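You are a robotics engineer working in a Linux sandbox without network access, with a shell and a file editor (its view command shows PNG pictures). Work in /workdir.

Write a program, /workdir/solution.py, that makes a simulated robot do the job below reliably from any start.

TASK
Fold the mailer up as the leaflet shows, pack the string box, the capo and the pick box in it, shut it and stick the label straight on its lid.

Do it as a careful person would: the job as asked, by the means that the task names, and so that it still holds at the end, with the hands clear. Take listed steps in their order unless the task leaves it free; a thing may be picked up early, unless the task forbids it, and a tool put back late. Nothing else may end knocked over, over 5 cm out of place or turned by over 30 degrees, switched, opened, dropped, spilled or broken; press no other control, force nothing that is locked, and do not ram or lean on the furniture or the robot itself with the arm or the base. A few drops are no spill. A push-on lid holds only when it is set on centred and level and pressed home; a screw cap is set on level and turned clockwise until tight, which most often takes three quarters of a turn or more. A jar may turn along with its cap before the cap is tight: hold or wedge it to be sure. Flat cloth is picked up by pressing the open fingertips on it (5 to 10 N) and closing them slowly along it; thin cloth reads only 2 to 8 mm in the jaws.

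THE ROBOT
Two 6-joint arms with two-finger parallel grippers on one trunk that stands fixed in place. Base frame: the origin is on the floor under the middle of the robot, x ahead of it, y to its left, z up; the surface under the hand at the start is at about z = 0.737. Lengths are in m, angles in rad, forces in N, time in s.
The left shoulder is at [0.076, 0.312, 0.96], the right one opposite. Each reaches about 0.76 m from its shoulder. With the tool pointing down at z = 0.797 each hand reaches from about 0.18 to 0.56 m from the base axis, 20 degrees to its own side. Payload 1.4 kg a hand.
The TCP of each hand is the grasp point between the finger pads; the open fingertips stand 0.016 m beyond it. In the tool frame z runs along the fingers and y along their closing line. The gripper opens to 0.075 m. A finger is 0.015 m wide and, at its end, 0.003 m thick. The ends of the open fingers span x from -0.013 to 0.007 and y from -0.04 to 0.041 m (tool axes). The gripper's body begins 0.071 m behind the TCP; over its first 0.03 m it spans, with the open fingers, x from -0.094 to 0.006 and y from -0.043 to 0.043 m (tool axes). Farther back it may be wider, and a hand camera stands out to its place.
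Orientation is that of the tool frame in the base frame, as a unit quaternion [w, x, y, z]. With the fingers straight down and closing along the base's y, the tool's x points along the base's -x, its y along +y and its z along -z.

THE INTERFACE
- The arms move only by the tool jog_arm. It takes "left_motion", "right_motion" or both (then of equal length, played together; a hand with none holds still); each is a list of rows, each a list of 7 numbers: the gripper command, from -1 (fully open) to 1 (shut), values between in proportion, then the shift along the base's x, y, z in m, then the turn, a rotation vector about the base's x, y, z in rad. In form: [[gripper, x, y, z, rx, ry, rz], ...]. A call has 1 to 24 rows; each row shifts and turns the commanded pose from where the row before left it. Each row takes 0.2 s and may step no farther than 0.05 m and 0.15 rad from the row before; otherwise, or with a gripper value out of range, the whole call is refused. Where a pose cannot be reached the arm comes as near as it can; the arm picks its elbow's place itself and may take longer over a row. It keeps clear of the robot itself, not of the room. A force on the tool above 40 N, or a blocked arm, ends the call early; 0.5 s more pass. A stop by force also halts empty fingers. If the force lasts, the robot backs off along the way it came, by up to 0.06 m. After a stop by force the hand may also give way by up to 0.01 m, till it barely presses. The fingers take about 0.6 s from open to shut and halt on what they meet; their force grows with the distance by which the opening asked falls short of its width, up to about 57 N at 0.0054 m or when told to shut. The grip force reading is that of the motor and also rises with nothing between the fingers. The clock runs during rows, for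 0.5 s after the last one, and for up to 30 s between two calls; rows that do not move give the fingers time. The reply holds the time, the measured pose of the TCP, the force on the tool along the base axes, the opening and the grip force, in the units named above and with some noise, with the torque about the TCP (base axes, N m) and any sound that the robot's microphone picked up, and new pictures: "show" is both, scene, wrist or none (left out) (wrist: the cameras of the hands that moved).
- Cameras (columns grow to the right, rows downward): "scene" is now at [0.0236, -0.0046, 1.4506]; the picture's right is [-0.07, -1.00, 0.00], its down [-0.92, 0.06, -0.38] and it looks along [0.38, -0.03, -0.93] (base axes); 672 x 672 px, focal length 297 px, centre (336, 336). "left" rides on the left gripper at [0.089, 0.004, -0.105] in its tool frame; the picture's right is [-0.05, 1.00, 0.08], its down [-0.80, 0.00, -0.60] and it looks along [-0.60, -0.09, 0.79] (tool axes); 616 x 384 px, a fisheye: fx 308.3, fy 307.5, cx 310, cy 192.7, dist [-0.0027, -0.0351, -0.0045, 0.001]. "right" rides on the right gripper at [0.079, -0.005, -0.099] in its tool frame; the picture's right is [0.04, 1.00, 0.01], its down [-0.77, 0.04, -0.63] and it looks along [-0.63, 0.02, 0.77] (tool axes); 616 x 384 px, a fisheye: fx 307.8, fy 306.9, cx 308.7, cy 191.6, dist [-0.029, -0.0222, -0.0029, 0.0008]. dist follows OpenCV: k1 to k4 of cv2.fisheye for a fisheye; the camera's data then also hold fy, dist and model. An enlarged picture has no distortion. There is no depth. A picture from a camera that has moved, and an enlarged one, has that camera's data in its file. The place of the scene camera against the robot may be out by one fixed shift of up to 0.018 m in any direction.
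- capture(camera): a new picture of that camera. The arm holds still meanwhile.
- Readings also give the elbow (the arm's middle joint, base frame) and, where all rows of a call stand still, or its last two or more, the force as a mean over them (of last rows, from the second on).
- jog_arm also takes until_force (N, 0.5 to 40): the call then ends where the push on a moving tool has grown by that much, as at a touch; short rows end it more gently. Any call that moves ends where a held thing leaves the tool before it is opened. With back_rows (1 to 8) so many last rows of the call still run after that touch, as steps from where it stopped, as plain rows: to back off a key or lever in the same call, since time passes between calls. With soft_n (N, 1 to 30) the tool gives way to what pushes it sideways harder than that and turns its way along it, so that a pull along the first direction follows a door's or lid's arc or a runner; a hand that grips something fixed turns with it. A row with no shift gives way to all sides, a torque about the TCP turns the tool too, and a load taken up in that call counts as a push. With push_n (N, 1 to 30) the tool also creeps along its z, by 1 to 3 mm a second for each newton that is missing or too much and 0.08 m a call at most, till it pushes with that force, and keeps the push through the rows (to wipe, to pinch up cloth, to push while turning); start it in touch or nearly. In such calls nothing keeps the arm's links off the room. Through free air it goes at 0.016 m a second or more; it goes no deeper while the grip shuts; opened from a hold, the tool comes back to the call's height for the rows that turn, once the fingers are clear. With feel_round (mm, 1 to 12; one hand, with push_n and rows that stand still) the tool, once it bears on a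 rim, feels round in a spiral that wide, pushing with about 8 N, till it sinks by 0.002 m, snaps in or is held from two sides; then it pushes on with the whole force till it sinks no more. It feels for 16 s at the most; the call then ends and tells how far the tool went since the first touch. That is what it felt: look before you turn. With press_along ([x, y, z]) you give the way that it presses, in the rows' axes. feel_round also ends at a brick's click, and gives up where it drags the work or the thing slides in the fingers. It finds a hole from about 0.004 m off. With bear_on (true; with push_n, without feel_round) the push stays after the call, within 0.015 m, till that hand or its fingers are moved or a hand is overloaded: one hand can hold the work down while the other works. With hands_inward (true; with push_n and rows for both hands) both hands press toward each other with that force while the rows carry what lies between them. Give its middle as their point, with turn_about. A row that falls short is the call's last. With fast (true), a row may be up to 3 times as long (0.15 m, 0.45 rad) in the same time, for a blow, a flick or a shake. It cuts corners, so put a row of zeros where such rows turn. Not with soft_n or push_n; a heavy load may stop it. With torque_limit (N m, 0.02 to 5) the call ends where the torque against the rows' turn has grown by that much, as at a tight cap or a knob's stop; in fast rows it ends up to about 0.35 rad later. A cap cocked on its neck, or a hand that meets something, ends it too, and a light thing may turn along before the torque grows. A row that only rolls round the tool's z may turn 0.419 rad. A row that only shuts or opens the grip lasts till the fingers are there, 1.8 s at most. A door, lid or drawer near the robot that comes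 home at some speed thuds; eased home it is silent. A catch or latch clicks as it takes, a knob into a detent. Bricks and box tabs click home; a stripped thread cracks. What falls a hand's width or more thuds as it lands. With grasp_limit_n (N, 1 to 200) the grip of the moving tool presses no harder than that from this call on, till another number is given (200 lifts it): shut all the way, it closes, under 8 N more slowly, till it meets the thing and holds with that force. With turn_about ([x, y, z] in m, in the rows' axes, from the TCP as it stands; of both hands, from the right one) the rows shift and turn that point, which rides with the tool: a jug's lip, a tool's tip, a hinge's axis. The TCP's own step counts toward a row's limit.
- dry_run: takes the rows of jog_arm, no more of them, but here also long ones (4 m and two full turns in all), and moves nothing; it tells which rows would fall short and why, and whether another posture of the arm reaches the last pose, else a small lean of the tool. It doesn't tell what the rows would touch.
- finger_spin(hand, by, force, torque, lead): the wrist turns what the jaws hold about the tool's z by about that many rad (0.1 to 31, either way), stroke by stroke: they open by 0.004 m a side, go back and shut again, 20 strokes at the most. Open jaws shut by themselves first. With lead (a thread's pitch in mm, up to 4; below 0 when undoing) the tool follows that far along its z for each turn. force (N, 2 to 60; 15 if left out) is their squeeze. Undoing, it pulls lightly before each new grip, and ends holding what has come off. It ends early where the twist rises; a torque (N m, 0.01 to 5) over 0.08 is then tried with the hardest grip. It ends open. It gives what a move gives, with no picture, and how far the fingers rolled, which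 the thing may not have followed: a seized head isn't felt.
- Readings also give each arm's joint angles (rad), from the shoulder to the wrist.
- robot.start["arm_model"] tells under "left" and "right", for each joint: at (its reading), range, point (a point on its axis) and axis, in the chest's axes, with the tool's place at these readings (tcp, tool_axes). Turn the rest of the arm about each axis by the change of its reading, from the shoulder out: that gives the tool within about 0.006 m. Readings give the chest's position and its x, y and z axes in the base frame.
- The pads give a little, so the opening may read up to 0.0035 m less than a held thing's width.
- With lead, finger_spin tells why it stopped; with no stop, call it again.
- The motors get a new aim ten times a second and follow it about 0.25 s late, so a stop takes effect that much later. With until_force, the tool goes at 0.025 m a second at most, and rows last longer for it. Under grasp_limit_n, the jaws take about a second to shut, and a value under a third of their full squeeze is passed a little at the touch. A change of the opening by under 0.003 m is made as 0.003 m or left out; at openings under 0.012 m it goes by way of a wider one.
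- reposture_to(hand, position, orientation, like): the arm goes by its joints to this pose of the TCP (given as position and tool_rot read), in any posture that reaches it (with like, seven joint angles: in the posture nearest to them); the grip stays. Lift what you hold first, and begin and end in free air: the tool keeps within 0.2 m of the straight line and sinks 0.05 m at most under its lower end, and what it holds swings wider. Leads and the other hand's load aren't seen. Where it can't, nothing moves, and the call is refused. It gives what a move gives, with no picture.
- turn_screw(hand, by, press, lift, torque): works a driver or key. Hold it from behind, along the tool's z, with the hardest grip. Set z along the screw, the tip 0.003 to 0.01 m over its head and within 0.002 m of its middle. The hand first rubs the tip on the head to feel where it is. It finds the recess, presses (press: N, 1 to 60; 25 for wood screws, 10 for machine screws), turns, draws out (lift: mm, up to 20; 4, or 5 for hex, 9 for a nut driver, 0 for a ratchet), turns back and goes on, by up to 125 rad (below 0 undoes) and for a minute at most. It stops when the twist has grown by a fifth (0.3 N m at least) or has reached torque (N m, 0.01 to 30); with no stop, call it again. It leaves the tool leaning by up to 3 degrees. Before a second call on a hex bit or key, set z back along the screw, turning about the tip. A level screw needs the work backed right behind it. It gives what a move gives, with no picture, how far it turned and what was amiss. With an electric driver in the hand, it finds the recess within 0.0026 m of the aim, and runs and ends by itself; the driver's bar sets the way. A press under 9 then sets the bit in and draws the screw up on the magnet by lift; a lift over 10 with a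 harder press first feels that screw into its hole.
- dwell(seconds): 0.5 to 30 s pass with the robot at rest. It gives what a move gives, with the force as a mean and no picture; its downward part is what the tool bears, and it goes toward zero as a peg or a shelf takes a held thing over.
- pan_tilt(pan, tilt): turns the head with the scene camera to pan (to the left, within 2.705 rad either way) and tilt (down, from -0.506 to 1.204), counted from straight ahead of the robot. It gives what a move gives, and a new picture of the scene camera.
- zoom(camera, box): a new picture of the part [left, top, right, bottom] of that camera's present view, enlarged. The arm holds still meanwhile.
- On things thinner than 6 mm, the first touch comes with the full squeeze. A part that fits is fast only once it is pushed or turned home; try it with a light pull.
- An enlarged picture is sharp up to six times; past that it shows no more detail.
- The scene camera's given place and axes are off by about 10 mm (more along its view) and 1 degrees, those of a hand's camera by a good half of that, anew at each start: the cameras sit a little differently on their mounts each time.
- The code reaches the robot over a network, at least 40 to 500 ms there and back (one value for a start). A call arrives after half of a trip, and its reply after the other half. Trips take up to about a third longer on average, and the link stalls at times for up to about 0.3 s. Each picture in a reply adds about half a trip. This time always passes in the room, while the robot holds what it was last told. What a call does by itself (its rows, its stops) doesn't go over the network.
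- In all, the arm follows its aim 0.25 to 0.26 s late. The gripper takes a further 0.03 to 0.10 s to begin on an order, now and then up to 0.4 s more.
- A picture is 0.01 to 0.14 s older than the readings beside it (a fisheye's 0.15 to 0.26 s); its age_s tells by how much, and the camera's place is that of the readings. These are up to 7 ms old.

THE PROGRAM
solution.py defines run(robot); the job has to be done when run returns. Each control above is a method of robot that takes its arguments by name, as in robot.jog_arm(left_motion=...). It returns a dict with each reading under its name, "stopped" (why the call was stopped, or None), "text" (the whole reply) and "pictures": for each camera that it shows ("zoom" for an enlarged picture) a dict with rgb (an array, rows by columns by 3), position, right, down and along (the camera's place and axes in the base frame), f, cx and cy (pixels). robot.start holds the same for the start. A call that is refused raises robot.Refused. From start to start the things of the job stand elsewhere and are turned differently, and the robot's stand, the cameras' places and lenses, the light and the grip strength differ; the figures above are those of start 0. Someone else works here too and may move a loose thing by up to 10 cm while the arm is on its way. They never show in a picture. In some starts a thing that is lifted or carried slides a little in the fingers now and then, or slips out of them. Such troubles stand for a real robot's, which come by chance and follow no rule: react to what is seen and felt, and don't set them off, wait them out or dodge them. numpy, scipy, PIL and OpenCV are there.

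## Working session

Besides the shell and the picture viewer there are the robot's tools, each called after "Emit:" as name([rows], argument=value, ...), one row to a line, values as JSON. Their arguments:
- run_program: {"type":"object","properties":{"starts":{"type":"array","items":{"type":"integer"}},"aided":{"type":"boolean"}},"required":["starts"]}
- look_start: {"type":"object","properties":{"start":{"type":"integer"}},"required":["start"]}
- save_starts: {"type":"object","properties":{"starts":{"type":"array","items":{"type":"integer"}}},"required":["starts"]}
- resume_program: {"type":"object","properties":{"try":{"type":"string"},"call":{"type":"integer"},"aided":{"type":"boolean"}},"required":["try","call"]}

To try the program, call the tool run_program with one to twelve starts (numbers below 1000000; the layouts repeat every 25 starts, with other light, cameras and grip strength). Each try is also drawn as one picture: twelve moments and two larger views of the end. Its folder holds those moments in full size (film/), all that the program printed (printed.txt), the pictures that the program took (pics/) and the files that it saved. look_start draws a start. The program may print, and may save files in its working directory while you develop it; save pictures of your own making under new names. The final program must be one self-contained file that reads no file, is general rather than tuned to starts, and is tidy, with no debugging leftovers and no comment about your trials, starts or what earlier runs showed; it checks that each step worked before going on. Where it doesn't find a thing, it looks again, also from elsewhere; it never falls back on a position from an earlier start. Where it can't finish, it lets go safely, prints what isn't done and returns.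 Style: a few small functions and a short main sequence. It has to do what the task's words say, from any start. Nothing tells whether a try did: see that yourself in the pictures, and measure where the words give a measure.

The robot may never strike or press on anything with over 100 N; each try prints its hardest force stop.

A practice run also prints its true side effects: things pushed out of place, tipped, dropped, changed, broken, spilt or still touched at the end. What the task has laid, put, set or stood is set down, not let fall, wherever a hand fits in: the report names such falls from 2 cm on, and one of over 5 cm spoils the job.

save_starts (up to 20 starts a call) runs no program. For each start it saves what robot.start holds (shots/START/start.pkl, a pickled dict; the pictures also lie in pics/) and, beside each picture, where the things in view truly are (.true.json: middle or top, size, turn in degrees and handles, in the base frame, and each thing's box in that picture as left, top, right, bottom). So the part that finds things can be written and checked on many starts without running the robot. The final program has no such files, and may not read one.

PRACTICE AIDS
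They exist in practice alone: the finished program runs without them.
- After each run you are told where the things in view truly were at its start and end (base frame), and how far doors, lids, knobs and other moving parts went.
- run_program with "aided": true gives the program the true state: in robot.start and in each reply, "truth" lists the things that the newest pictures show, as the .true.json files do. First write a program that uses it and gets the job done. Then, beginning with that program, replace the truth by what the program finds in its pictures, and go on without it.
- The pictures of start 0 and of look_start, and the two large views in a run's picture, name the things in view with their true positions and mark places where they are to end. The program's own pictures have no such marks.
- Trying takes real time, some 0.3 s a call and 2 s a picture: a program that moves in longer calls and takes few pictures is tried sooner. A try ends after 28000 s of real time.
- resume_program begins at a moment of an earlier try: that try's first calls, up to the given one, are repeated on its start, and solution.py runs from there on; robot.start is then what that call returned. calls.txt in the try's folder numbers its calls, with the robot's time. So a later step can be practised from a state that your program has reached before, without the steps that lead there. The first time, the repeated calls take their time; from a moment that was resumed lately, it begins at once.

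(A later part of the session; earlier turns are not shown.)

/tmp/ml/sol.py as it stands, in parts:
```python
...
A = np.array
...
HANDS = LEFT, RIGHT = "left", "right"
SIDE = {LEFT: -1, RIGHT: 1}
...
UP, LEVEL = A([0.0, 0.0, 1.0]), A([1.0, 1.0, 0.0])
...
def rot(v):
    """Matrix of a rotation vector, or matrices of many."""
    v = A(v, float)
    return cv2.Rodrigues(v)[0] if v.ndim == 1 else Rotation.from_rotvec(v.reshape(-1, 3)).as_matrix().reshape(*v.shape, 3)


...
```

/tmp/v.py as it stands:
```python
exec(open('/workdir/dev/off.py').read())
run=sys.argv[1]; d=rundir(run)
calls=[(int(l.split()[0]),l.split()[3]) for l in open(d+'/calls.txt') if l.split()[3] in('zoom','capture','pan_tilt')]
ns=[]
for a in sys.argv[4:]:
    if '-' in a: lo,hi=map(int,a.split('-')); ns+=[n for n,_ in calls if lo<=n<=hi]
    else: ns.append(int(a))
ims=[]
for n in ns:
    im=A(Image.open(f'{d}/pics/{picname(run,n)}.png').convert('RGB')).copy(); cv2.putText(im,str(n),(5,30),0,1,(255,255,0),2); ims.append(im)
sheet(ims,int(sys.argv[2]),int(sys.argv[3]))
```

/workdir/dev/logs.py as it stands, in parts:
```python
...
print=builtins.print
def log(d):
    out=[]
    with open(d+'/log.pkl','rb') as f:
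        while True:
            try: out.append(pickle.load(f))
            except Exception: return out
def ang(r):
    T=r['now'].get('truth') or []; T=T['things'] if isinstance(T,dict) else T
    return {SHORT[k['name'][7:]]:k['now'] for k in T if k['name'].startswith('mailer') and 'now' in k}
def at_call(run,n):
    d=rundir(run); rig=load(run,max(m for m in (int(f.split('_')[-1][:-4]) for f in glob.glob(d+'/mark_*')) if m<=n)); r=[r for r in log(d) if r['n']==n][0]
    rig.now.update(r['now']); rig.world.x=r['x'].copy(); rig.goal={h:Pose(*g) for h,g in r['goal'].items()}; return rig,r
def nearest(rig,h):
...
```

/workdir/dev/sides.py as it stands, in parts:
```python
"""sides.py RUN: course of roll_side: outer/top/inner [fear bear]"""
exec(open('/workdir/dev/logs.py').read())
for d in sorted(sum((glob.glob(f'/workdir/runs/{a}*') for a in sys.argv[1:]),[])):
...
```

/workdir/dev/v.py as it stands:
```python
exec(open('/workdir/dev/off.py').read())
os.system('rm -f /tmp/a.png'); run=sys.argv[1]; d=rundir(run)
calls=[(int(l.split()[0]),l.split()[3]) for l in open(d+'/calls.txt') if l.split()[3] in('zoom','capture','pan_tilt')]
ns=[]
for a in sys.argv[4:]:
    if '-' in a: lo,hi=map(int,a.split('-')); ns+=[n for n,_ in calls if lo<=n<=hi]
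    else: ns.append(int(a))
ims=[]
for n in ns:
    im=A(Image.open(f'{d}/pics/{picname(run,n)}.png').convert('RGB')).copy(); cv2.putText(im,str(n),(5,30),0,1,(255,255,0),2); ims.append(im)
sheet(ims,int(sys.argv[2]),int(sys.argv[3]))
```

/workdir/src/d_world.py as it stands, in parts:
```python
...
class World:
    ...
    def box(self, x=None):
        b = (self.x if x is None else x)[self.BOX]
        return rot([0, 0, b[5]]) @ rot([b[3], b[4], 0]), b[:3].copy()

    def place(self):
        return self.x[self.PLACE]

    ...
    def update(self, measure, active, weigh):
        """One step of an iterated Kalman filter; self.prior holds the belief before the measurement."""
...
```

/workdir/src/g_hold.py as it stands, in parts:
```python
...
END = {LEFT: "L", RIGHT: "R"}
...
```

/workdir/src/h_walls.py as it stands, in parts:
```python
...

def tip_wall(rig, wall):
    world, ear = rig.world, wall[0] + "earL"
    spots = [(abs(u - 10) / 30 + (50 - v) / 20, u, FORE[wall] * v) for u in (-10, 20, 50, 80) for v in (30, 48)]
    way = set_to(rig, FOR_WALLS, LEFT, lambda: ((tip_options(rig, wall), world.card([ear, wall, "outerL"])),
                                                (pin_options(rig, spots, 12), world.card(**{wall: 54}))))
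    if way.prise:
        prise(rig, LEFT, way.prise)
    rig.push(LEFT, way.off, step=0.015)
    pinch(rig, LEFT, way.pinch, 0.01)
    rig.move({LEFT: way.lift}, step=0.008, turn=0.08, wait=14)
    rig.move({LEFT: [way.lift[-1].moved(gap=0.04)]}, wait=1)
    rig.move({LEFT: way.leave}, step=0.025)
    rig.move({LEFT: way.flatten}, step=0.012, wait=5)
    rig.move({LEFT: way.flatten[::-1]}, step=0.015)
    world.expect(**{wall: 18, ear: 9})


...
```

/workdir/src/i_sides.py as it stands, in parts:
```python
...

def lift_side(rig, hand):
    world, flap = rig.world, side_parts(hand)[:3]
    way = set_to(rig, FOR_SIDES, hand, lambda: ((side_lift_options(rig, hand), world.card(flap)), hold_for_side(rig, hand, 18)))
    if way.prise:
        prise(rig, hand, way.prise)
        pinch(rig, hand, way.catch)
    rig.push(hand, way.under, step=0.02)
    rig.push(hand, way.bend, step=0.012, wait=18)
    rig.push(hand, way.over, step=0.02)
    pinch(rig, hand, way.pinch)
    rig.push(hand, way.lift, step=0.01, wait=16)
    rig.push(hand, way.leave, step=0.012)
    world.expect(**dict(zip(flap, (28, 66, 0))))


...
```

```bash
cd /workdir; cat dev/lg.py; python3 dev/lg.py 121_start99 486 520 lr outerR topR innerR | cut -c1-220
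```

```text
# lg.py RUN a b hands(l/r/lr) [crease ...]: per call readings
exec(open('/workdir/dev/off.py').read())
d=rundir(sys.argv[1]); a,b=int(sys.argv[2]),int(sys.argv[3]); hs=[h for h in HANDS if h[0] in sys.argv[4]]; f=open(d+'/log.pkl','rb'); last=None
I=lambda v:'%d %d %d'%tuple(np.round(v))
while 1:
    try: r=pickle.load(f)
    except EOFError: break
    if not a<=r['n']<=b: continue
    x=r['x'][World.BOX]; R=rot(UP*x[5]); t=x[:3]; now=r['now']; s=''
    if r['control'] in('jog_arm',):
        for h in hs:
            p=r['pose'][h][0]; g=r['goal'][h]
            s+=f" {h[0]}[{I((p-t)@R*1000)}] e[{I((g[0]-p)@R*1000)}] F[{I(A(now[h+'_wrist_force'])@R)}] g{now[h+'_finger_gap']*1000:.0f}"
    T=now.get('truth') or []; T=T['things'] if isinstance(T,dict) else T
    an={SHORT[k['name'][7:]]:k['now'] for k in T if k['name'].startswith('mailer') and 'now' in k}; m=[k for k in T if k['name']=='mailer']
    s2=' '.join(f'{k}={an[k]:.0f}' for k in sys.argv[5:] if k in an)
    if m: s2+=' box[%s %.0f t%.0f]'%(I((A(m[0]['centre'])-t)@R*1000),(m[0]['yaw']-np.degrees(x[5])+180)%360-180,m[0]['tilt'])
    if s2==last: s2=''
    elif s2: last=s2
    if s or s2: builtins.print(r['n'],r['by'][-1].split(':')[0][:10] if s else '  ',s,s2,(now.get('stopped') or '')[:50])
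486     outerR=0 topR=0 innerR=0 box[0 1 1 -0 t0] 
487 take_hold  l[-97 -26 22] e[2 2 -3] F[0 -1 0] g28 r[197 -7 25] e[-2 -1 0] F[0 2 1] g50  
488 settle  l[-95 -23 19] e[0 -1 0] F[-1 0 0] g28 r[197 -7 25] e[-2 -1 0] F[0 0 2] g50  
489 take_hold  l[-95 -22 20] e[0 -2 0] F[0 0 1] g9 r[197 -7 25] e[-2 -1 0] F[1 0 0] g50 outerR=0 topR=0 innerR=0 box[1 1 2 -0 t0] 
490 take_hold  l[-97 -29 14] e[2 5 5] F[-5 -4 27] g9 r[197 -7 25] e[-2 -1 0] F[-1 0 0] g50 outerR=0 topR=0 innerR=0 box[1 1 1 -0 t0] 
493 prise  l[-98 -29 14] e[2 5 5] F[-5 -4 26] g9 r[195 -8 7] e[-3 0 0] F[1 -2 1] g50  
494 settle  l[-98 -29 14] e[2 5 5] F[-4 -3 26] g9 r[191 -9 7] e[1 1 0] F[0 0 0] g50  
495 settle  l[-98 -29 14] e[2 5 5] F[-3 -3 26] g9 r[191 -9 6] e[1 1 1] F[0 0 0] g50  
496 settle  l[-98 -29 14] e[2 5 5] F[-5 -4 27] g9 r[192 -7 7] e[0 -1 0] F[-1 1 0] g50  
497 settle  l[-98 -29 14] e[2 5 5] F[-4 -4 26] g9 r[192 -8 6] e[0 0 1] F[-1 2 0] g50  
498 prise  l[-98 -29 14] e[2 5 5] F[-4 -3 26] g9 r[192 -7 3] e[0 -1 -1] F[0 -1 4] g50  
499 prise  l[-93 -27 17] e[-3 3 2] F[-13 -2 26] g9 r[182 -10 3] e[5 2 -2] F[10 -1 2] g51 outerR=-0 topR=0 innerR=0 box[1 1 1 -0 t0] 
500 prise  l[-90 -26 18] e[-6 2 2] F[-13 -1 29] g9 r[161 -11 11] e[26 3 -1] F[5 3 -5] g49 outerR=0 topR=-0 innerR=0 box[3 4 2 2 t0] 
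501 prise  l[-95 -30 14] e[-1 5 6] F[-4 -5 26] g9 r[177 -8 22] e[-1 0 3] F[0 0 0] g50 outerR=0 topR=-0 innerR=0 box[3 4 1 2 t0] 
502 prise  l[-95 -30 13] e[0 6 6] F[-3 -3 26] g9 r[194 -6 9] e[-2 -2 -2] F[0 0 1] g50  
503 settle  l[-95 -30 13] e[0 6 6] F[-3 -3 25] g9 r[192 -8 8] e[0 0 -1] F[0 0 0] g50  
504 prise  l[-95 -30 13] e[0 6 6] F[-4 -2 25] g9 r[192 -8 5] e[0 0 -3] F[0 0 6] g50  
505 prise  l[-75 -24 18] e[-21 0 2] F[-7 -1 25] g9 r[128 -11 11] e[59 3 -9] F[1 0 1] g50 outerR=0 topR=-0 innerR=0 box[19 3 1 -0 t0] 
506 prise  l[-75 -24 18] e[-21 -1 2] F[-7 -1 24] g9 r[125 -9 21] e[63 1 -11] F[0 -1 0] g50  
507 prise  l[-82 -26 15] e[-13 2 5] F[0 -2 25] g9 r[172 -11 21] e[3 3 4] F[-1 1 -1] g50  
508 prise  l[-82 -26 15] e[-13 2 4] F[0 -3 25] g9 r[191 -8 7] e[1 0 1] F[-1 1 0] g50  
509 settle  l[-82 -26 15] e[-13 2 4] F[0 -2 25] g9 r[192 -8 7] e[0 0 0] F[-1 1 1] g50  
510 prise  l[-82 -26 15] e[-14 2 4] F[0 -2 24] g9 r[192 -9 5] e[0 1 -3] F[-1 0 6] g50  
511 prise  l[-75 -24 18] e[-21 -1 2] F[-8 -3 26] g9 r[132 -11 11] e[55 3 -10] F[0 0 0] g50 outerR=-0 topR=0 innerR=0 box[19 3 1 -0 t0] 
512 prise  l[-75 -24 18] e[-21 -1 2] F[-7 -3 25] g9 r[127 -9 24] e[60 1 -13] F[1 -2 -1] g50  
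513 prise  l[-82 -26 15] e[-13 1 5] F[0 -1 25] g9 r[175 -12 20] e[0 4 5] F[1 -1 0] g50  
514 prise  l[-82 -26 14] e[-14 2 5] F[0 -3 24] g9 r[194 -8 8] e[-1 0 0] F[1 -1 1] g50 outerR=-0 topR=0 innerR=0 box[19 4 1 -0 t0] 
515 settle  l[-82 -26 14] e[-14 2 5] F[1 -2 24] g9 r[192 -9 8] e[0 1 0] F[0 0 0] g50  
516 prise  l[-82 -26 15] e[-14 1 5] F[1 -2 24] g9 r[192 -9 5] e[0 1 -3] F[0 0 7] g50 outerR=-0 topR=-0 innerR=0 box[19 4 1 -0 t0] 
517 prise  l[-75 -24 18] e[-21 -1 2] F[-8 -4 25] g9 r[132 -10 10] e[55 2 -9] F[1 -1 1] g50 outerR=-0 topR=0 innerR=0 box[20 4 1 -0 t0] 
518 prise  l[-75 -24 18] e[-21 -1 2] F[-8 -3 25] g9 r[125 -8 21] e[62 0 -11] F[0 -1 0] g50  
519 prise  l[-82 -26 15] e[-14 1 4] F[1 -2 25] g9 r[173 -11 20] e[2 3 5] F[1 -2 1] g50  
520 draw_back  l[-82 -26 15] e[-14 1 4] F[-1 -2 24] g9 r[180 -21 83] e[-1 2 7] F[1 3 0] g65  
```

```bash
cd /workdir; cat > dev/prises.py <<'EOF'
exec(open('/workdir/dev/logs.py').read())
I=lambda v:' '.join('%d'%x for x in np.round(v))
for d in sorted(sum([glob.glob('/workdir/runs/%s*'%a) for a in sys.argv[1:]],[])):
    L=log(d); T={}; TT=[]; first=True
    for r in L: T.update(ang(r)); TT.append(dict(T))
    for i,r in enumerate(L):
        if not r['by'][-1].startswith(('prise','settle')): first=True
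        if not r['by'][0].startswith('lift_side') or not r['by'][-1].startswith('prise'): continue
        for h in HANDS:
            F=r['goal'][h][3]
            if r['goal'][h][2]>.04 and np.linalg.norm(F[:2])>8 and F[2]<-2 and first:
                first=False; s=SIDE[h]; R=rot(UP*r['x'][47])*[s,1,1]; t=r['x'][42:45]; E=END[h]; Q=R.T@r['pose'][h][1]
                def f(k): q=L[k]; return '[%s] F[%s] %.0f/%.0f/%.0f'%(I((q['pose'][h][0]-t)@R*1000),I(A(q['now'][h+'_wrist_force'])@R),*[TT[k][n+E] for n in('outer','top','inner')])
                Q0=R.T@L[i-1]['pose'][h][1]
                print(d[14:].replace('_start','/'),r['n'],h[0],'tilt %.0f>%.0f lean %.0f'%tuple(np.degrees([-Q0[0,2],-Q[0,2],Q[1,2]])),f(i-1)[:-6],'|',f(i),'|',f(i+1),'|',f(i+2) if L[i+2]['goal'][h][3].any() else 'SLIP')
EOF
python3 dev/prises.py 121_ | sed 's/-0/0/g'
```

```text
121/54 418 l tilt 6>7 lean 8 [193 -9 2] F[2 -1 5] | [182 -11 4] F[11 -1 3] 0/1/1 | [181 -11 7] F[11 -2 0] 2/1/1 | [155 -11 57] F[4 0 2] 5/42/16
121/54 490 r tilt 6>6 lean 8 [194 -9 3] F[0 -1 6] | [186 -10 2] F[11 -1 5] 0/0/0 | [186 -9 6] F[10 1 0] 2/0/0 | [132 -12 62] F[1 0 1] 4/76/11
121/60 336 l tilt 6>7 lean 8 [193 -8 3] F[-1 0 8] | [183 -9 4] F[10 0 3] 0/1/1 | [183 -9 9] F[11 1 -1] 2/1/1 | [136 -11 63] F[2 0 0] 6/65/13
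121/60 392 r tilt 6>6 lean 8 [193 -8 3] F[-1 0 5] | [185 -9 3] F[11 0 5] 0/0/0 | [185 -8 10] F[9 0 0] 2/1/1 | [135 -12 64] F[2 -1 1] 2/72/12
121/61 351 l tilt 6>6 lean 8 [193 -7 3] F[1 1 4] | [183 -8 4] F[11 -1 1] 0/1/1 | [182 -8 15] F[10 0 0] 3/4/4 | [134 -11 67] F[1 0 0] 11/60/13
121/61 405 r tilt 6>6 lean 8 [192 -8 3] F[-1 0 6] | [186 -8 3] F[11 -1 5] 0/0/0 | [185 -8 9] F[9 0 0] 2/1/0 | [134 -11 66] F[2 1 1] 5/71/12
121/69 356 l tilt 6>7 lean 8 [193 -9 3] F[0 0 6] | [183 -9 3] F[10 0 5] 0/1/1 | [183 -10 5] F[10 -1 0] 1/1/1 | [131 -10 63] F[2 1 1] 5/71/12
121/69 413 r tilt 6>7 lean 8 [192 -7 3] F[0 0 4] | [182 -10 4] F[10 1 7] 0/0/0 | [182 -9 11] F[9 0 0] 2/1/1 | [131 -17 59] F[0 0 0] 0/8/-1
121/69 438 r tilt 6>7 lean 8 [191 -7 3] F[0 1 4]  | [181 -9 4] F[10 -1 1] 0/8/0 | [178 -8 20] F[12 -1 3] 0/17/6 | [140 -8 63] F[3 0 0] 11/53/14
121/71 382 l tilt 5>7 lean 7 [193 -7 3] F[0 0 6] | [182 -7 4] F[10 0 4] 0/1/1 | [182 -7 10] F[10 0 0] 2/1/1 | [132 -10 64] F[2 0 1] 6/68/12
121/71 448 r tilt 6>7 lean 8 [192 -8 3] F[1 0 7] | [182 -9 4] F[11 0 3] 0/0/0 | [182 -9 8] F[11 0 0] 2/0/0 | [150 -13 59] F[3 1 1] 4/49/15
121/72 389 l tilt 6>6 lean 8 [192 -7 4] F[1 0 5] | [182 -9 4] F[11 0 3] 0/1/1 | [182 -8 10] F[10 0 -1] 2/2/1 | [134 -11 64] F[2 0 1] 8/63/13
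121/72 446 r tilt 6>6 lean 8 [193 -8 4] F[0 1 7] | [183 -9 5] F[11 -1 3] 0/0/0 | [183 -9 9] F[10 1 -1] 2/0/0 | [133 -11 66] F[1 0 1] 3/71/12
121/77 456 l tilt 6>7 lean 8 [193 -8 3] F[-1 -2 7] | [184 -8 3] F[11 -1 6] 0/1/1 | [183 -8 10] F[10 0 0] 2/2/1 | [133 -11 64] F[2 1 0] 6/67/13
121/77 510 r tilt 6>7 lean 8 [193 -8 2] F[1 0 5]  | [183 -8 3] F[10 -1 4] 0/0/0 | [183 -8 9] F[10 0 0] 2/0/0 | [129 -18 61] F[0 0 -1] 1/-1/-1
121/77 532 r tilt 6>6 lean 8 [191 -8 2] F[0 0 6] 1 | [185 -8 3] F[12 -2 2] 1/-1/-1 | [185 -7 9] F[10 1 -1] 3/0/0 | [125 -17 61] F[0 -1 0] 0/5/-2
121/77 556 r tilt 6>7 lean 8 [192 -9 3] F[-2 -1 7]  | [182 -8 4] F[9 -2 4] 0/5/-2 | [182 -8 13] F[8 0 1] 0/10/2 | [137 -9 65] F[2 1 0] 8/60/13
121/84 390 l tilt 6>7 lean 8 [192 -9 3] F[0 -1 6] | [183 -9 3] F[11 1 3] 0/1/1 | [182 -9 10] F[11 0 1] 3/2/1 | [133 -12 64] F[1 -1 0] 7/66/13
121/84 448 r tilt 6>6 lean 8 [194 -7 2] F[-2 0 5] | [185 -8 3] F[11 0 3] 0/0/0 | [185 -8 11] F[9 2 0] 3/2/2 | [136 -12 65] F[2 0 1] 4/69/13
121/89 482 l tilt 6>6 lean 8 [191 -8 2] F[0 1 6] | [182 -9 3] F[11 0 3] 0/1/1 | [181 -9 10] F[11 1 0] 2/1/1 | [142 -11 60] F[2 0 2] 3/61/14
121/89 582 r tilt 6>6 lean 8 [193 -7 3] F[-1 0 5] | [184 -10 4] F[11 1 7] 0/0/0 | [184 -9 11] F[11 1 -1] 2/1/1 | [129 -20 60] F[1 0 0] 0/8/-2
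121/89 603 r tilt 6>7 lean 8 [194 -7 3] F[0 -1 5]  | [183 -9 4] F[10 0 3] 0/8/-1 | [180 -9 17] F[10 -4 2] 0/16/4 | [139 -8 66] F[1 0 0] 9/60/13
121/90 377 l tilt 6>6 lean 7 [193 -9 3] F[0 1 6] | [182 -10 4] F[10 -1 6] 0/1/1 | [182 -9 9] F[10 0 1] 2/1/1 | [133 -10 65] F[2 -1 1] 6/67/13
121/90 431 r tilt 6>7 lean 8 [193 -8 2] F[0 0 4] | [183 -9 3] F[10 -1 3] 0/0/0 | [182 -8 11] F[10 0 0] 2/2/2 | [138 -12 63] F[2 1 2] 4/66/13
121/99 427 l tilt 6>7 lean 8 [193 -8 3] F[0 0 6] | [182 -9 3] F[11 0 2] 0/1/1 | [182 -9 8] F[9 0 0] 2/1/1 | [136 -11 61] F[2 0 1] 8/60/13
121/99 499 r tilt 6>7 lean 8 [192 -7 3] F[0 -1 4] | [182 -10 3] F[10 -1 2] 0/0/0 | [161 -11 11] F[5 3 -5] 0/0/0 | SLIP
121/99 536 r tilt 6>7 lean 8 [191 -8 3] F[-1 0 6] | [182 -9 3] F[11 0 5] 0/0/0 | [130 -7 23] F[0 2 -1] 0/0/0 | SLIP
121/99 573 r tilt 6>6 lean 8 [193 -8 2] F[0 -1 6] | [183 -10 3] F[11 -1 4] 0/0/0 | [160 -12 12] F[6 0 -4] 0/0/0 | SLIP
121/99 617 r tilt 6>7 lean 8 [192 -9 3] F[0 1 4]  | [182 -10 3] F[11 0 5] 0/0/0 | [160 -8 11] F[5 0 -5] 0/0/0 | SLIP
121/99 648 r tilt 6>6 lean 8 [192 -7 3] F[-1 1 5] 0 | [182 -8 3] F[10 -1 3] 0/0/-1 | [160 -9 13] F[5 2 -4] 0/1/0 | SLIP
121/99 694 r tilt 6>7 lean 8 [191 -6 3] F[-1 0 5] | [182 -7 4] F[11 -1 3] 0/0/0 | [159 -10 12] F[6 0 -4] 0/0/0 | SLIP
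121/99 735 r tilt 6>7 lean 8 [192 -6 2] F[-1 1 4] | [182 -7 4] F[11 -1 4] 0/0/0 | [181 -7 12] F[11 -2 1] 1/4/3 | [126 -16 61] F[0 -1 0] 1/0/-1
121/99 759 r tilt 6>7 lean 8 [192 -7 3] F[0 0 2] 1 | [182 -8 3] F[11 -1 3] 1/0/-1 | [181 -9 15] F[10 1 1] 2/5/4 | [139 -12 66] F[3 0 2] 7/59/14
```

```bash
cd /workdir; cat > /tmp/q34.py <<'EOF'
exec(open('/workdir/dev/logs.py').read())
L={r['n']:r for r in log('runs/121_start99')}
for n in(428,500,537,574,618,649,695,736,760):
    r=L[n]; h=LEFT if n<450 else RIGHT; print(n,'%.2f'%(r['now']['t']-L[n-1]['now']['t']),r['now']['stopped'],r['now'][h+'_wrist_force'],r['now'][h+'_wrist_torque'],r['now'][h+'_finger_gap'],r['now'][h+'_finger_force'],r['now'][h+'_joint angles'])
print(L[500]['now']['text'][:200])
for n in(499,500,505,627): rig,r=at_call('121_start99',n); print(n,nearest(rig,RIGHT))
EOF
python3 /tmp/q34.py; python3 dev/lg.py 121_start99 612 630 lr outerR topR innerR lid wingR| cut -c1-220; python3 dev/v.py 121_start99 2 700 492 630
```

```text
428 1.70 None [-0.1, 8.6, -0.5] [0.2, 0.0, 0.09] 0.0506 4.7 [0.241, 0.819, 0.0, 1.559, 0.679, 1.506, 0.213]
500 1.70 None [2.6, -4.8, -5.1] [0.31, 0.38, -0.51] 0.0494 0.1 [0.384, 0.784, 0.0, 1.611, 0.572, 1.454, 0.456]
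537 1.60 None [1.9, 0.1, -1.3] [0.0, -0.01, -0.05] 0.0499 0.1 [0.407, 0.766, 0.0, 1.611, 0.525, 1.379, 0.426]
574 1.80 None [0.0, -6.1, -4.1] [0.32, 0.36, -0.52] 0.0494 0.0 [0.368, 0.773, 0.0, 1.628, 0.572, 1.45, 0.445]
618 1.60 None [-0.3, -5.3, -4.9] [0.31, 0.34, -0.43] 0.0494 0.0 [0.36, 0.749, 0.0, 1.677, 0.529, 1.456, 0.445]
649 1.60 None [1.3, -5.3, -3.5] [0.3, 0.38, -0.51] 0.0494 0.1 [0.353, 0.737, 0.0, 1.693, 0.531, 1.445, 0.45]
695 1.60 None [-0.1, -5.8, -3.5] [0.31, 0.33, -0.47] 0.0494 0.0 [0.342, 0.738, 0.0, 1.695, 0.532, 1.44, 0.454]
736 1.80 None [-3.0, -11.0, 0.6] [-0.21, -0.06, -0.02] 0.0508 4.3 [0.323, 0.721, 0.0, 1.712, 0.555, 1.515, 0.393]
760 1.70 None [0.1, -10.2, 1.2] [-0.19, -0.02, -0.01] 0.0509 5.3 [0.33, 0.7, 0.0, 1.74, 0.559, 1.52, 0.412]
t: 955.4
left_position: [0.4178, 0.1516, 0.7671]
left_tool_rot: [0.182, 0.019, 0.982, 0.045]
left_wrist_force: [-1.2, 13.4, 28.7]
left_wrist_torque: [-1.12, 0.03, 0.22]
left_finger_gap: 0.0091
left_fi
499 [182 -10   3] t10@-48 c@-90 outerR 4/b0 topR 4/b0 innerR 0/b1 wingR 7/b2
500 [161 -11  11] t13@-37 c@-92 innerR 1/b1 wingR 0/b0
505 [128 -11  11] t18@-28 c@-89 back 0/b0 lid 0/b0 fearR 0/b0 bearR 0/b0 outerR 2/b1 topR 0/b1 innerR 0/b1 wingR 0/b0
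627 [126 -19  63] t31@-79 c@-93 lid 7/b0 fearR 12/b0 wingR 7/b0
612     outerR=0 topR=-0 innerR=0 box[1 2 1 -0 t0] 
614 prise  l[-98 -32 14] e[2 6 6] F[-4 -3 26] g9 r[198 -9 7] e[-5 1 0] F[-1 0 0] g50 outerR=0 topR=-0 innerR=0 box[0 1 1 0 t0] 
615 settle  l[-98 -32 14] e[2 6 6] F[-5 -3 25] g9 r[192 -9 7] e[0 1 1] F[1 0 1] g50  
616 prise  l[-98 -32 14] e[2 6 6] F[-5 -2 25] g9 r[192 -9 3] e[0 1 -1] F[0 1 4] g50  
617 prise  l[-93 -30 16] e[-3 4 3] F[-15 -3 28] g9 r[182 -10 3] e[5 2 -2] F[11 0 5] g51  
618 prise  l[-91 -30 17] e[-5 4 2] F[-14 -2 27] g9 r[160 -8 11] e[28 0 -1] F[5 0 -5] g49 outerR=0 topR=-0 innerR=-0 box[2 4 2 2 t0] 
619 prise  l[-96 -32 13] e[0 7 6] F[-4 -2 28] g9 r[176 -8 20] e[0 0 5] F[1 -2 0] g50 outerR=0 topR=-0 innerR=-0 box[2 4 1 2 t0] 
620 prise  l[-96 -32 13] e[0 7 6] F[-2 -3 25] g9 r[191 -6 7] e[1 -2 0] F[0 0 0] g50  
621 settle  l[-96 -32 13] e[0 7 6] F[-3 -3 25] g9 r[193 -8 6] e[-1 0 2] F[-1 2 1] g50  
622 settle  l[-96 -32 13] e[0 7 6] F[-4 -3 25] g9 r[192 -8 6] e[0 0 1] F[0 0 1] g50  
623 settle  l[-96 -32 13] e[0 7 6] F[-3 -4 26] g9 r[192 -9 6] e[0 1 1] F[0 1 -1] g50  
624 prise  l[-96 -32 13] e[0 6 6] F[-4 -1 26] g9 r[194 -10 3] e[-1 2 -1] F[0 2 5] g50  
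625 prise  l[-91 -29 17] e[-5 3 2] F[-13 -2 27] g9 r[187 -11 3] e[1 3 -2] F[12 0 1] g51  
626 prise  l[-91 -29 17] e[-5 3 2] F[-12 -3 28] g9 r[186 -11 12] e[1 3 -2] F[10 2 0] g51 outerR=2 topR=2 innerR=2 box[2 4 1 2 t0] 
627 prise  l[-95 -32 14] e[-1 7 5] F[-2 -3 25] g9 r[126 -19 63] e[-1 11 8] F[0 0 0] g50 outerR=1 topR=-0 box[2 4 1 2 t0] 
628 pinch  l[-95 -32 14] e[-1 7 5] F[-4 -2 26] g9 r[163 -8 27] e[-5 0 3] F[1 0 0] g0 outerR=1 topR=-0 innerR=-1 box[2 4 1 2 t0] 
```

View /tmp/a.png

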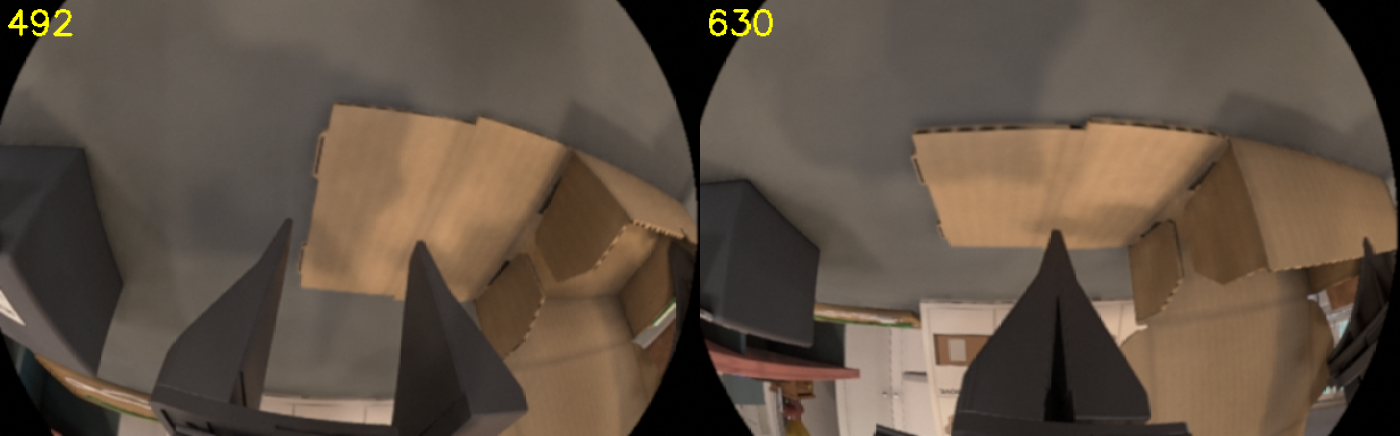

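```bash
cd /workdir; cat > /tmp/q34.py <<'EOF'
exec(open('/workdir/dev/logs.py').read())
np.set_printoptions(precision=2)
for run,ns in(('99',(499,536,573,617,625,648,694,735,759)),('77',(510,532,556)),('69',(413,438)),('89',(582,603)),('54',(490,)),('60',(392,)),('61',(405,)),('71',(448,)),('72',(446,)),('84',(448,)),('90',(431,))):
  L={r['n']:r for r in log('runs/121_start'+run)}
  for n in ns:
    rig,r=at_call('121_start'+run,n); R=rig.world.box()[0]; T={}
    for k in range(n-30,n+1): T.update(ang(L[k]))
    print(run,n,*[A(L[k]['now']['right_wrist_torque'])@R for k in(n-1,n,n+1)],'back %.0f lid %.0f wing %.0f'%(T['back'],T['lid'],T['wingR']),rig.world.place(),nearest(rig,RIGHT).split('/b1')[-1])
EOF
python3 /tmp/q34.py; grep -n "tab\|TAB\|SLOTS" src/b_model.py; grep -n '"inner' src/b_model.py;  grep -n '"wing' src/b_model.py
```

```text
99 499 [-0.01 -0.08  0.02] [-0.03 -0.16 -0.05] [-0.38  0.3  -0.51] back 88 lid 1 wing 0 [ 0.45  0.06 -1.59]  wingR 7/b2
38:SLOTS = [[(a * u, b * v) for u, v in ((89.6, 19), (89.6, 45), (94, 45), (94, 19))][::a * b]
63:    for k, poly in enumerate(outlines + [A(s, np.float32) for s in SLOTS]):
83:SIDES = {name: np.concatenate([np.stack([flat(poly), flat(poly[1:] + poly[:1])], 1) for poly in SLOTS * (name == "floor") + [panel[3]]])
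30:                ("inner", "top" + k, 160, [(u, -v) for u, v in inner[::-1]] + inner),
31:                ("wing", "lid", 87, wing)):Traceback (most recent call last):
  File "/tmp/q34.py", line 8, in <module>
    print(run,n,*[A(L[k]['now']['right_wrist_torque'])@R for k in(n-1,n,n+1)],'back %.0f lid %.0f wing %.0f'%(T['back'],T['lid'],T['wingR']),rig.world.place(),nearest(rig,RIGHT).split('/b1')[-1])
                                                                                                              ~^^^^^^^^
KeyError: 'back'
```

```bash
cd /workdir; sed -i 's/range(n-30,n+1)/range(n-300,n+1)/' /tmp/q34.py; python3 /tmp/q34.py; sed -n 14,33p src/b_model.py
```

```text
99 499 [-0.01 -0.08  0.02] [-0.03 -0.16 -0.05] [-0.38  0.3  -0.51] back 88 lid 1 wing 0 [ 0.45  0.06 -1.59]  wingR 7/b2
99 536 [-0.02 -0.15 -0.01] [-0.03 -0.27 -0.03] [ 0.01  0.   -0.05] back 88 lid 1 wing 0 [ 0.45  0.05 -1.59]  wingR 7/b2
99 573 [ 0.03 -0.12 -0.02] [-0.05 -0.27  0.01] [-0.37  0.31 -0.52] back 88 lid 1 wing 0 [ 0.45  0.05 -1.59]  wingR 7/b2
99 617 [-0.01 -0.12  0.01] [-0.06 -0.29  0.01] [-0.35  0.3  -0.43] back 88 lid 1 wing -2 [ 0.45  0.04 -1.61]  wingR 7/b2
99 625 [-0.01 -0.18  0.  ] [-0.03 -0.14  0.03] [ 0.01 -0.23  0.06] back 88 lid 1 wing -2 [ 0.45  0.04 -1.61]  wingR 10/b2
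99 648 [-0.01 -0.09  0.  ] [-0.06 -0.25 -0.04] [-0.39  0.28 -0.51] back 88 lid 1 wing -2 [ 0.45  0.04 -1.62]  wingR 7/b2
99 694 [-0.01 -0.14 -0.01] [ 0.02 -0.2  -0.04] [-0.35  0.29 -0.47] back 88 lid 1 wing -2 [ 0.45  0.04 -1.62]  wingR 7/b2
99 735 [-0.02 -0.11  0.03] [ 0.   -0.25 -0.02] [ 0.07 -0.21 -0.02] back 88 lid 1 wing -2 [ 0.45  0.03 -1.63]  wingR 8/b2
99 759 [0.02 0.   0.03] [-0.05 -0.21 -0.04] [ 0.03 -0.19 -0.01] back 88 lid 1 wing -2 [ 0.44  0.03 -1.64]  wingR 7/b2
77 510 [-0.02 -0.14 -0.03] [ 0.   -0.27  0.  ] [ 0.04 -0.2  -0.04] back 88 lid -0 wing 0 [ 0.4   0.08 -1.54]  wingR 9/b2 feeder 12/22
77 532 [-0.03 -0.17 -0.02] [-0.01 -0.17 -0.01] [-0.01 -0.25 -0.05] back 88 lid -0 wing 0 [ 0.4   0.08 -1.54]  wingR 10/b2 feeder 13/22
77 556 [-0.08 -0.2   0.01] [-0.03 -0.19 -0.03] [ 0.03 -0.22 -0.04] back 88 lid -0 wing 0 [ 0.4   0.08 -1.54]  wingR 9/b2 feeder 12/22
69 413 [-0.01 -0.16 -0.02] [-0.06 -0.35  0.04] [ 0.06 -0.19  0.04] back 88 lid 1 wing 0 [ 0.43  0.16 -1.62]  wingR 8/b2
69 438 [-0.   -0.15  0.04] [-0.02 -0.22 -0.07] [-0.   -0.15 -0.09] back 88 lid 1 wing 0 [ 0.43  0.17 -1.63]  wingR 8/b2
89 582 [-0.02 -0.13 -0.02] [-0.05 -0.37  0.04] [ 0.02 -0.18  0.02] back 91 lid 0 wing 3 [ 0.45  0.12 -1.58]  wingR 9/b2
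89 603 [-0.01 -0.13 -0.05] [-0.   -0.18  0.  ] [ 0.07 -0.19 -0.1 ] back 91 lid 0 wing 3 [ 0.45  0.12 -1.61]  wingR 8/b2
54 490 [-0.   -0.13 -0.02] [-0.05 -0.31 -0.02] [-0.01 -0.2  -0.02] back 88 lid -0 wing 0 [ 0.45 -0.1  -1.57]  wingR 11/b2
60 392 [-0.05 -0.14  0.01] [-0.02 -0.29  0.  ] [ 0.02 -0.19  0.02] back 88 lid 0 wing 0 [ 0.46 -0.04 -1.6 ]  wingR 10/b2
61 405 [-0.02 -0.14  0.  ] [-0.01 -0.27  0.  ] [ 0.07 -0.19 -0.05] back 88 lid 1 wing 0 [ 0.42 -0.06 -1.73]  wingR 9/b2
71 448 [-0.01 -0.16  0.03] [-0.04 -0.22  0.  ] [ 0.03 -0.18 -0.03] back 88 lid 0 wing 0 [ 0.45  0.08 -1.72]  wingR 8/b2
72 446 [-0.04 -0.22  0.01] [ 0.01 -0.27 -0.04] [-0.05 -0.2  -0.06] back 88 lid 1 wing 0 [ 0.44 -0.04 -1.67]  wingR 8/b2
84 448 [-0.03 -0.14 -0.02] [-0.04 -0.21 -0.04] [-0.03 -0.19  0.02] back 88 lid 0 wing 0 [ 0.39  0.01 -1.63]  wingR 9/b2
90 431 [ 0.04 -0.09  0.02] [ 0.   -0.22  0.  ] [ 0.   -0.21 -0.02] back 88 lid 0 wing 0 [ 0.42  0.02 -1.57]  wingR 8/b2
        "floor": (None, (0, 0), (1, 0), mirrored([(98.4, -61.4), (98.4, 61.4)])),
        "front": ("floor", (0, -61.4), (-1, 0),
                  mirrored([(0, -106.5), (7, -109.4), (10.5, -116.4), (95, -116.4), (95, -61.4)])),
        "back": ("floor", (0, 61.4), (1, 0), mirrored([(95, 61.4), (95, 116.5)])),
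        "lid": ("back", (0, 116.5), (1, 0), mirrored([(87, 116.5), (87, 236)])),
        "tuck": ("lid", (0, 236), (1, 0), mirrored([(82.4, 236), (82.4, 262), (80, 273), (72, 281.3), (61, 284)])),
    }
    ear = [(95, 64), (149.5, 64), (152.2, 67), (152.2, 98.5), (128, 111.7), (95, 114.4)]
    wing = [(87, 118), (99, 122.5), (111.5, 133.5), (123.5, 151), (132.8, 170), (132.8, 212.8), (87, 228.6)]
    inner = [(213, 20), (216.2, 22), (216.2, 42.5), (213, 44.5), (213, 55.6), (160, 58.5)]
    for k, s in (("R", 1), ("L", -1)):
        for name, parent, u0, outline in (
                ("fear", "front", 95, [(u, -v) for u, v in ear[::-1]]),
                ("bear", "back", 95, ear),
                ("outer", "floor", 98.4, [(98.4, -62), (153.4, -62), (153.4, 62), (98.4, 62)]),
                ("top", "outer" + k, 153.4, [(153.4, -58.7), (160, -58.5), (160, 58.5), (153.4, 58.7)]),
                ("inner", "top" + k, 160, [(u, -v) for u, v in inner[::-1]] + inner),
                ("wing", "lid", 87, wing)):
            panels[name + k] = (parent, (s * u0, 0), (0, -s), [(s * u, v) for u, v in outline][::s])
    return panels
```

```bash
cd /workdir; sed -i 's|%.0f/%.0f/%.0f|%.1f/%.1f/%.1f|' dev/prises.py; python3 dev/prises.py 118_ 119_ 120_ 121_ | sed 's/-0\.0/0/g' | awk -F'|' '{split($1,a," "); n=split($2,b," "); m=split($3,c," "); k=split($4,d," "); print a[3],a[1],a[2],a[7],b[n],c[3],c[m],d[k]}' | sort | column -c 200
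```

```text
bash: column: command not found
```

```bash
cd /workdir; python3 dev/prises.py 118_ 119_ 120_ 121_ | sed 's/-0\.0/0/g' | awk -F'|' '{split($1,a," "); n=split($2,b," "); m=split($3,c," "); k=split($4,d," "); print a[3],a[1],a[7],b[n],c[3],c[m],d[k]}' | sort | sed 's/\.[0-9]\/\([0-9-]*\)\.[0-9]\/\([0-9-]*\)\.[0-9]$/\/\1\/\2/'
```

```text
l 119/11 8 0.0/0.9/1.0 10] 2.4/1.8/1.4 6/60/13
l 119/18 8 0.0/0.9/0.9 8] 2.0/0.9/0.9 4/63/14
l 119/19 8 0.0/1.0/1.0 9] 2.3/1.2/1.0 7/66/12
l 119/23 8 0.0/1.0/1.0 13] 2.6/3.0/2.7 6/49/14
l 119/4 8 0.0/0.9/0.9 10] 2.3/1.7/1.3 7/44/14
l 119/6 8 0.0/0.9/0.9 11] 2.5/2.0/1.6 7/61/13
l 120/54 9 0.0/0.8/0.9 14] 2.6/3.5/3.2 6/51/14
l 120/60 8 0/1.1/1.1 9] 1.9/1.1/1.1 4/62/14
l 120/61 8 0.0/1.0/1.0 12] 2.6/2.5/2.1 8/57/13
l 120/66 8 0.0/0.9/1.0 7] 1.3/0.9/1.0 5/67/12
l 120/67 8 0.0/0.8/0.9 13] 2.5/3.5/3.2 7/51/14
l 120/69 8 0.1/1.1/1.1 8] 2.3/1.1/1.1 7/66/12
l 120/71 8 0/0.8/0.9 10] 2.2/1.0/0.9 6/65/12
l 120/72 8 0.0/1.0/1.1 8] 1.6/1.0/1.1 5/60/13
l 120/73 8 0.0/1.1/1.1 10] 2.7/2.6/2.2 6/55/13
l 120/8 8 0.0/0.8/0.9 7] 2.0/0.8/0.9 8/64/12
l 121/54 8 0.0/0.8/0.9 7] 1.6/0.8/0.9 4/41/16
l 121/60 8 0.0/1.1/1.0 9] 1.9/1.1/1.0 6/64/12
l 121/61 8 0.0/1.1/1.1 15] 2.8/4.0/3.8 11/60/13
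l 121/69 8 0.0/1.1/1.1 5] 0.7/1.1/1.1 5/70/12
l 121/71 7 0.0/0.9/1.0 10] 2.4/1.3/1.0 6/68/12
l 121/72 8 0/1.0/1.0 10] 2.5/1.5/1.1 7/63/13
l 121/77 8 0.0/0.8/0.9 10] 2.3/1.8/1.4 6/66/12
l 121/84 8 0.0/1.0/1.0 10] 2.6/1.7/1.3 6/65/12
l 121/89 8 0/0.8/0.9 10] 2.4/1.4/1.0 3/60/13
l 121/90 7 0/1.1/1.1 9] 2.0/1.1/1.1 5/67/12
l 121/99 8 0/1.0/1.0 8] 2.3/1.2/1.0 8/60/13
r 119/6 8 0.0/0.1/0.2 12] 2.7/1.8/1.4 6/67/12
r 120/54 8 0.0/0.1/0.1 10] 2.5/0.7/0.3 3/69/12
r 120/60 0 0.4/0.1/0.2 6] 2.0/0.1/0.2 12/12/11
r 120/61 8 0.0/0.1/0.2 7] 1.8/0.1/0.2 0/5/0
r 120/61 8 0/5.3/-1.5 12] 0/9.8/1.6 8/63/12
r 120/66 8 0.5/0.2/0.1 13] 2.9/1.9/1.6 6/60/13
r 120/67 8 0.1/0/0 8] 1.7/0/0 0/7/-1
r 120/67 8 0/7.8/3.0 14] 0/13.7/6.9 13/49/16
r 120/69 8 0/0.1/0.2 10] 2.1/0.6/0.3 0/8/-1
r 120/71 8 0.0/0.2/0.2 11] 2.5/1.2/0.9 2/71/13
r 120/72 8 0/0.3/0.2 10] 2.3/1.1/0.7 4/69/12
r 120/73 8 0/0.1/0.2 14] 2.4/3.1/2.8 0/2/2
r 120/73 8 0/2.8/-1.5 14] 0/8.6/3.7 10/62/12
r 120/8 8 0/0.1/0.3 10] 2.4/0.6/0.3 2/66/12
r 121/54 8 0.1/0.2/0.1 6] 1.6/0.2/0.1 4/76/11
r 121/60 8 0/0.1/0.2 10] 2.5/0.9/0.6 1/72/12
r 121/61 8 0.3/0.1/0.3 9] 2.4/0.9/0.5 4/70/12
r 121/69 8 0/0.1/0.2 11] 2.2/1.0/0.7 0/8/-0
r 121/69 8 0/7.9/-0.5 20] 0/16.7/6.1 11/52/14
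r 121/71 8 0.0/0.1/0.2 8] 1.8/0.1/0.2 3/49/14
r 121/72 8 0.0/0.3/0.3 9] 2.0/0.3/0.3 2/70/12
r 121/77 8 0.0/-0.1/0.1 9] 2.0/0.4/0.1 0/-0/-0
r 121/77 8 0.7/-0.8/-0.6 9] 2.6/0.1/-0.2 0/5/-1
r 121/77 8 0/5.3/-1.5 13] 0/10.3/2.4 8/60/13
r 121/84 8 0.2/0.1/0.1 11] 2.6/1.8/1.5 3/69/12
r 121/89 8 0/0.1/0.1 11] 2.3/1.1/0.8 0/8/-1
r 121/89 8 0/8.3/-1.3 17] 0/15.9/4.0 9/59/13
r 121/90 8 0.1/0.1/0.2 11] 2.4/2.2/1.9 3/65/12
r 121/99 8 0.0/0.1/0.0 12] 0.0/0/0.1 SLIP
r 121/99 8 0.0/0/0.1 11] 0.0/-0.1/0 SLIP
r 121/99 8 0.1/0.0/0.1 23] 0.0/0/0.0 SLIP
r 121/99 8 0.5/-0.2/-0.7 13] 0.1/0.8/0.1 SLIP
r 121/99 8 0.7/0/-0.7 15] 1.8/4.7/3.5 6/59/13
r 121/99 8 0/0.0/0.0 12] 0.0/0.5/-0.1 SLIP
r 121/99 8 0/0.1/0.0 12] 1.1/3.8/2.8 1/-0/-0
r 121/99 8 0/0.1/0.2 11] 0.1/-0.1/0.0 SLIP
```

```bash
cd /workdir; cat > /tmp/q35.py <<'EOF'
exec(open('/workdir/dev/logs.py').read())
for run in('99','77'):
  T={};P=None
  for r in log('runs/121_start'+run):
    T.update(ang(r))
    if 'topL' not in T or 'topR' not in T: continue
    v=A([T[k+e] for e in 'LR' for k in('outer','top','inner')])
    if v.max()>20: break
    if P is None or np.abs(v-P).max()>.35: print(run,r['n'],r['by'],v); P=v
EOF
python3 /tmp/q35.py
```

```text
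99 17 ['calibrate:1176', 'travel:963'] [0. 0. 0. 0. 0. 0.]
99 240 ['fold_front:1640', 'track:888'] [-1.2  1.   0.   0.3  0.1 -0. ]
99 241 ['fold_front:1640', 'track:888'] [-0.   1.2  0.   0.2  0.1 -0. ]
99 302 ['lay_lid_over:1696', 'track:888'] [ 0.   1.1 -0.   0.2 -0.3  0.3]
99 305 ['lay_lid_over:1696', 'track:888'] [ 0.   1.1 -0.   0.6 -0.3  0.3]
99 308 ['lay_lid_over:1696', 'track:888'] [-1.6  1.1 -0.   0.3 -0.3  0.3]
99 310 ['lay_lid_over:1696', 'track:888'] [-0.   1.1 -0.   0.  -0.3  0.3]
99 334 ['park:973', 'travel:963'] [ 0.   1.1  1.1  0.  -0.3  0.3]
99 344 ['shift_mailer:1462', 'move_mailer:1410'] [-0.   1.1  1.1 -0.   0.1  0.3]
99 428 ['lift_side:1790', 'prise:1544'] [2.3 1.2 1.  0.  0.1 0.3]Traceback (most recent call last):
  File "/tmp/q35.py", line 7, in <module>
    v=A([T[k+e] for e in 'LR' for k in('outer','top','inner')])
         ~^^^^^
KeyError: 'outerR'
```

```bash
cd /workdir; cat > /tmp/q36.py <<'EOF'
exec(open('/workdir/dev/logs.py').read())
for d in sorted(glob.glob('/workdir/runs/119*')+glob.glob('/workdir/runs/12[01]_*')):
    L=log(d); out=[]; c=0
    for r in L:
        if r['by'][0].startswith('tip_wall') and r['by'][-1].startswith('prise'):
            F=r['goal'][LEFT][3]; c+=np.linalg.norm(F[:2])>3 and F[2]<-2
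        elif c and not r['by'][-1].startswith('settle'): out.append(int(c)); c=0
    print(d[14:].replace('_start','/'),out,end='; ')
EOF
python3 /tmp/q36.py; ls runs/121_start99/mark_4[6-9]*; ls runs/121_start77/mark_[45]*; cat dev/all.py; ls -t dev | head -20
```

```text
119/10 [1, 1]; 119/11 [1, 1]; 119/14 [2, 1]; 119/15 [1, 1]; 119/17 [1, 1]; 119/18 [1, 2]; 119/19 [2, 1]; 119/21 [4, 4, 1]; 119/23 [1, 1]; 119/4 [1, 1]; 119/6 [1, 1]; 119/8 [1, 1]; 120/54 [1, 1]; 120/60 [1, 1]; 120/61 [1, 1]; 120/66 [1, 1]; 120/67 [1, 1]; 120/69 [1, 1]; 120/71 [1, 1]; 120/72 [1, 1]; 120/73 [1, 1, 1]; 120/8 [1, 1]; 121/54 [1, 1]; 121/60 [1, 1]; 121/61 [1, 1]; 121/67 [1, 1]; 121/69 [1, 1]; 121/71 [1, 1]; 121/72 [1, 1]; 121/77 [1, 1]; 121/84 [1, 1]; 121/89 [1, 1]; 121/90 [1, 1]; 121/99 [1, 1]; runs/121_start99/mark_472.pkl
runs/121_start77/mark_445.pkl
runs/121_start77/mark_471.pkl
runs/121_start77/mark_497.pkl
runs/121_start77/mark_520.pkl
runs/121_start77/mark_542.pkl
runs/121_start77/mark_571.pkl
runs/121_start77/mark_598.pkl
def run(robot): drive(robot)
prises.py
dbg.py
sides.py
var.py
off.py
seg2.py
seg.py
lids.py
bel.py
logs.py
variants.py
variants_old.py
walls.py
pk.py
varshow.py
jq.py
sum.py
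ev.py
x43.py
lg.py
```

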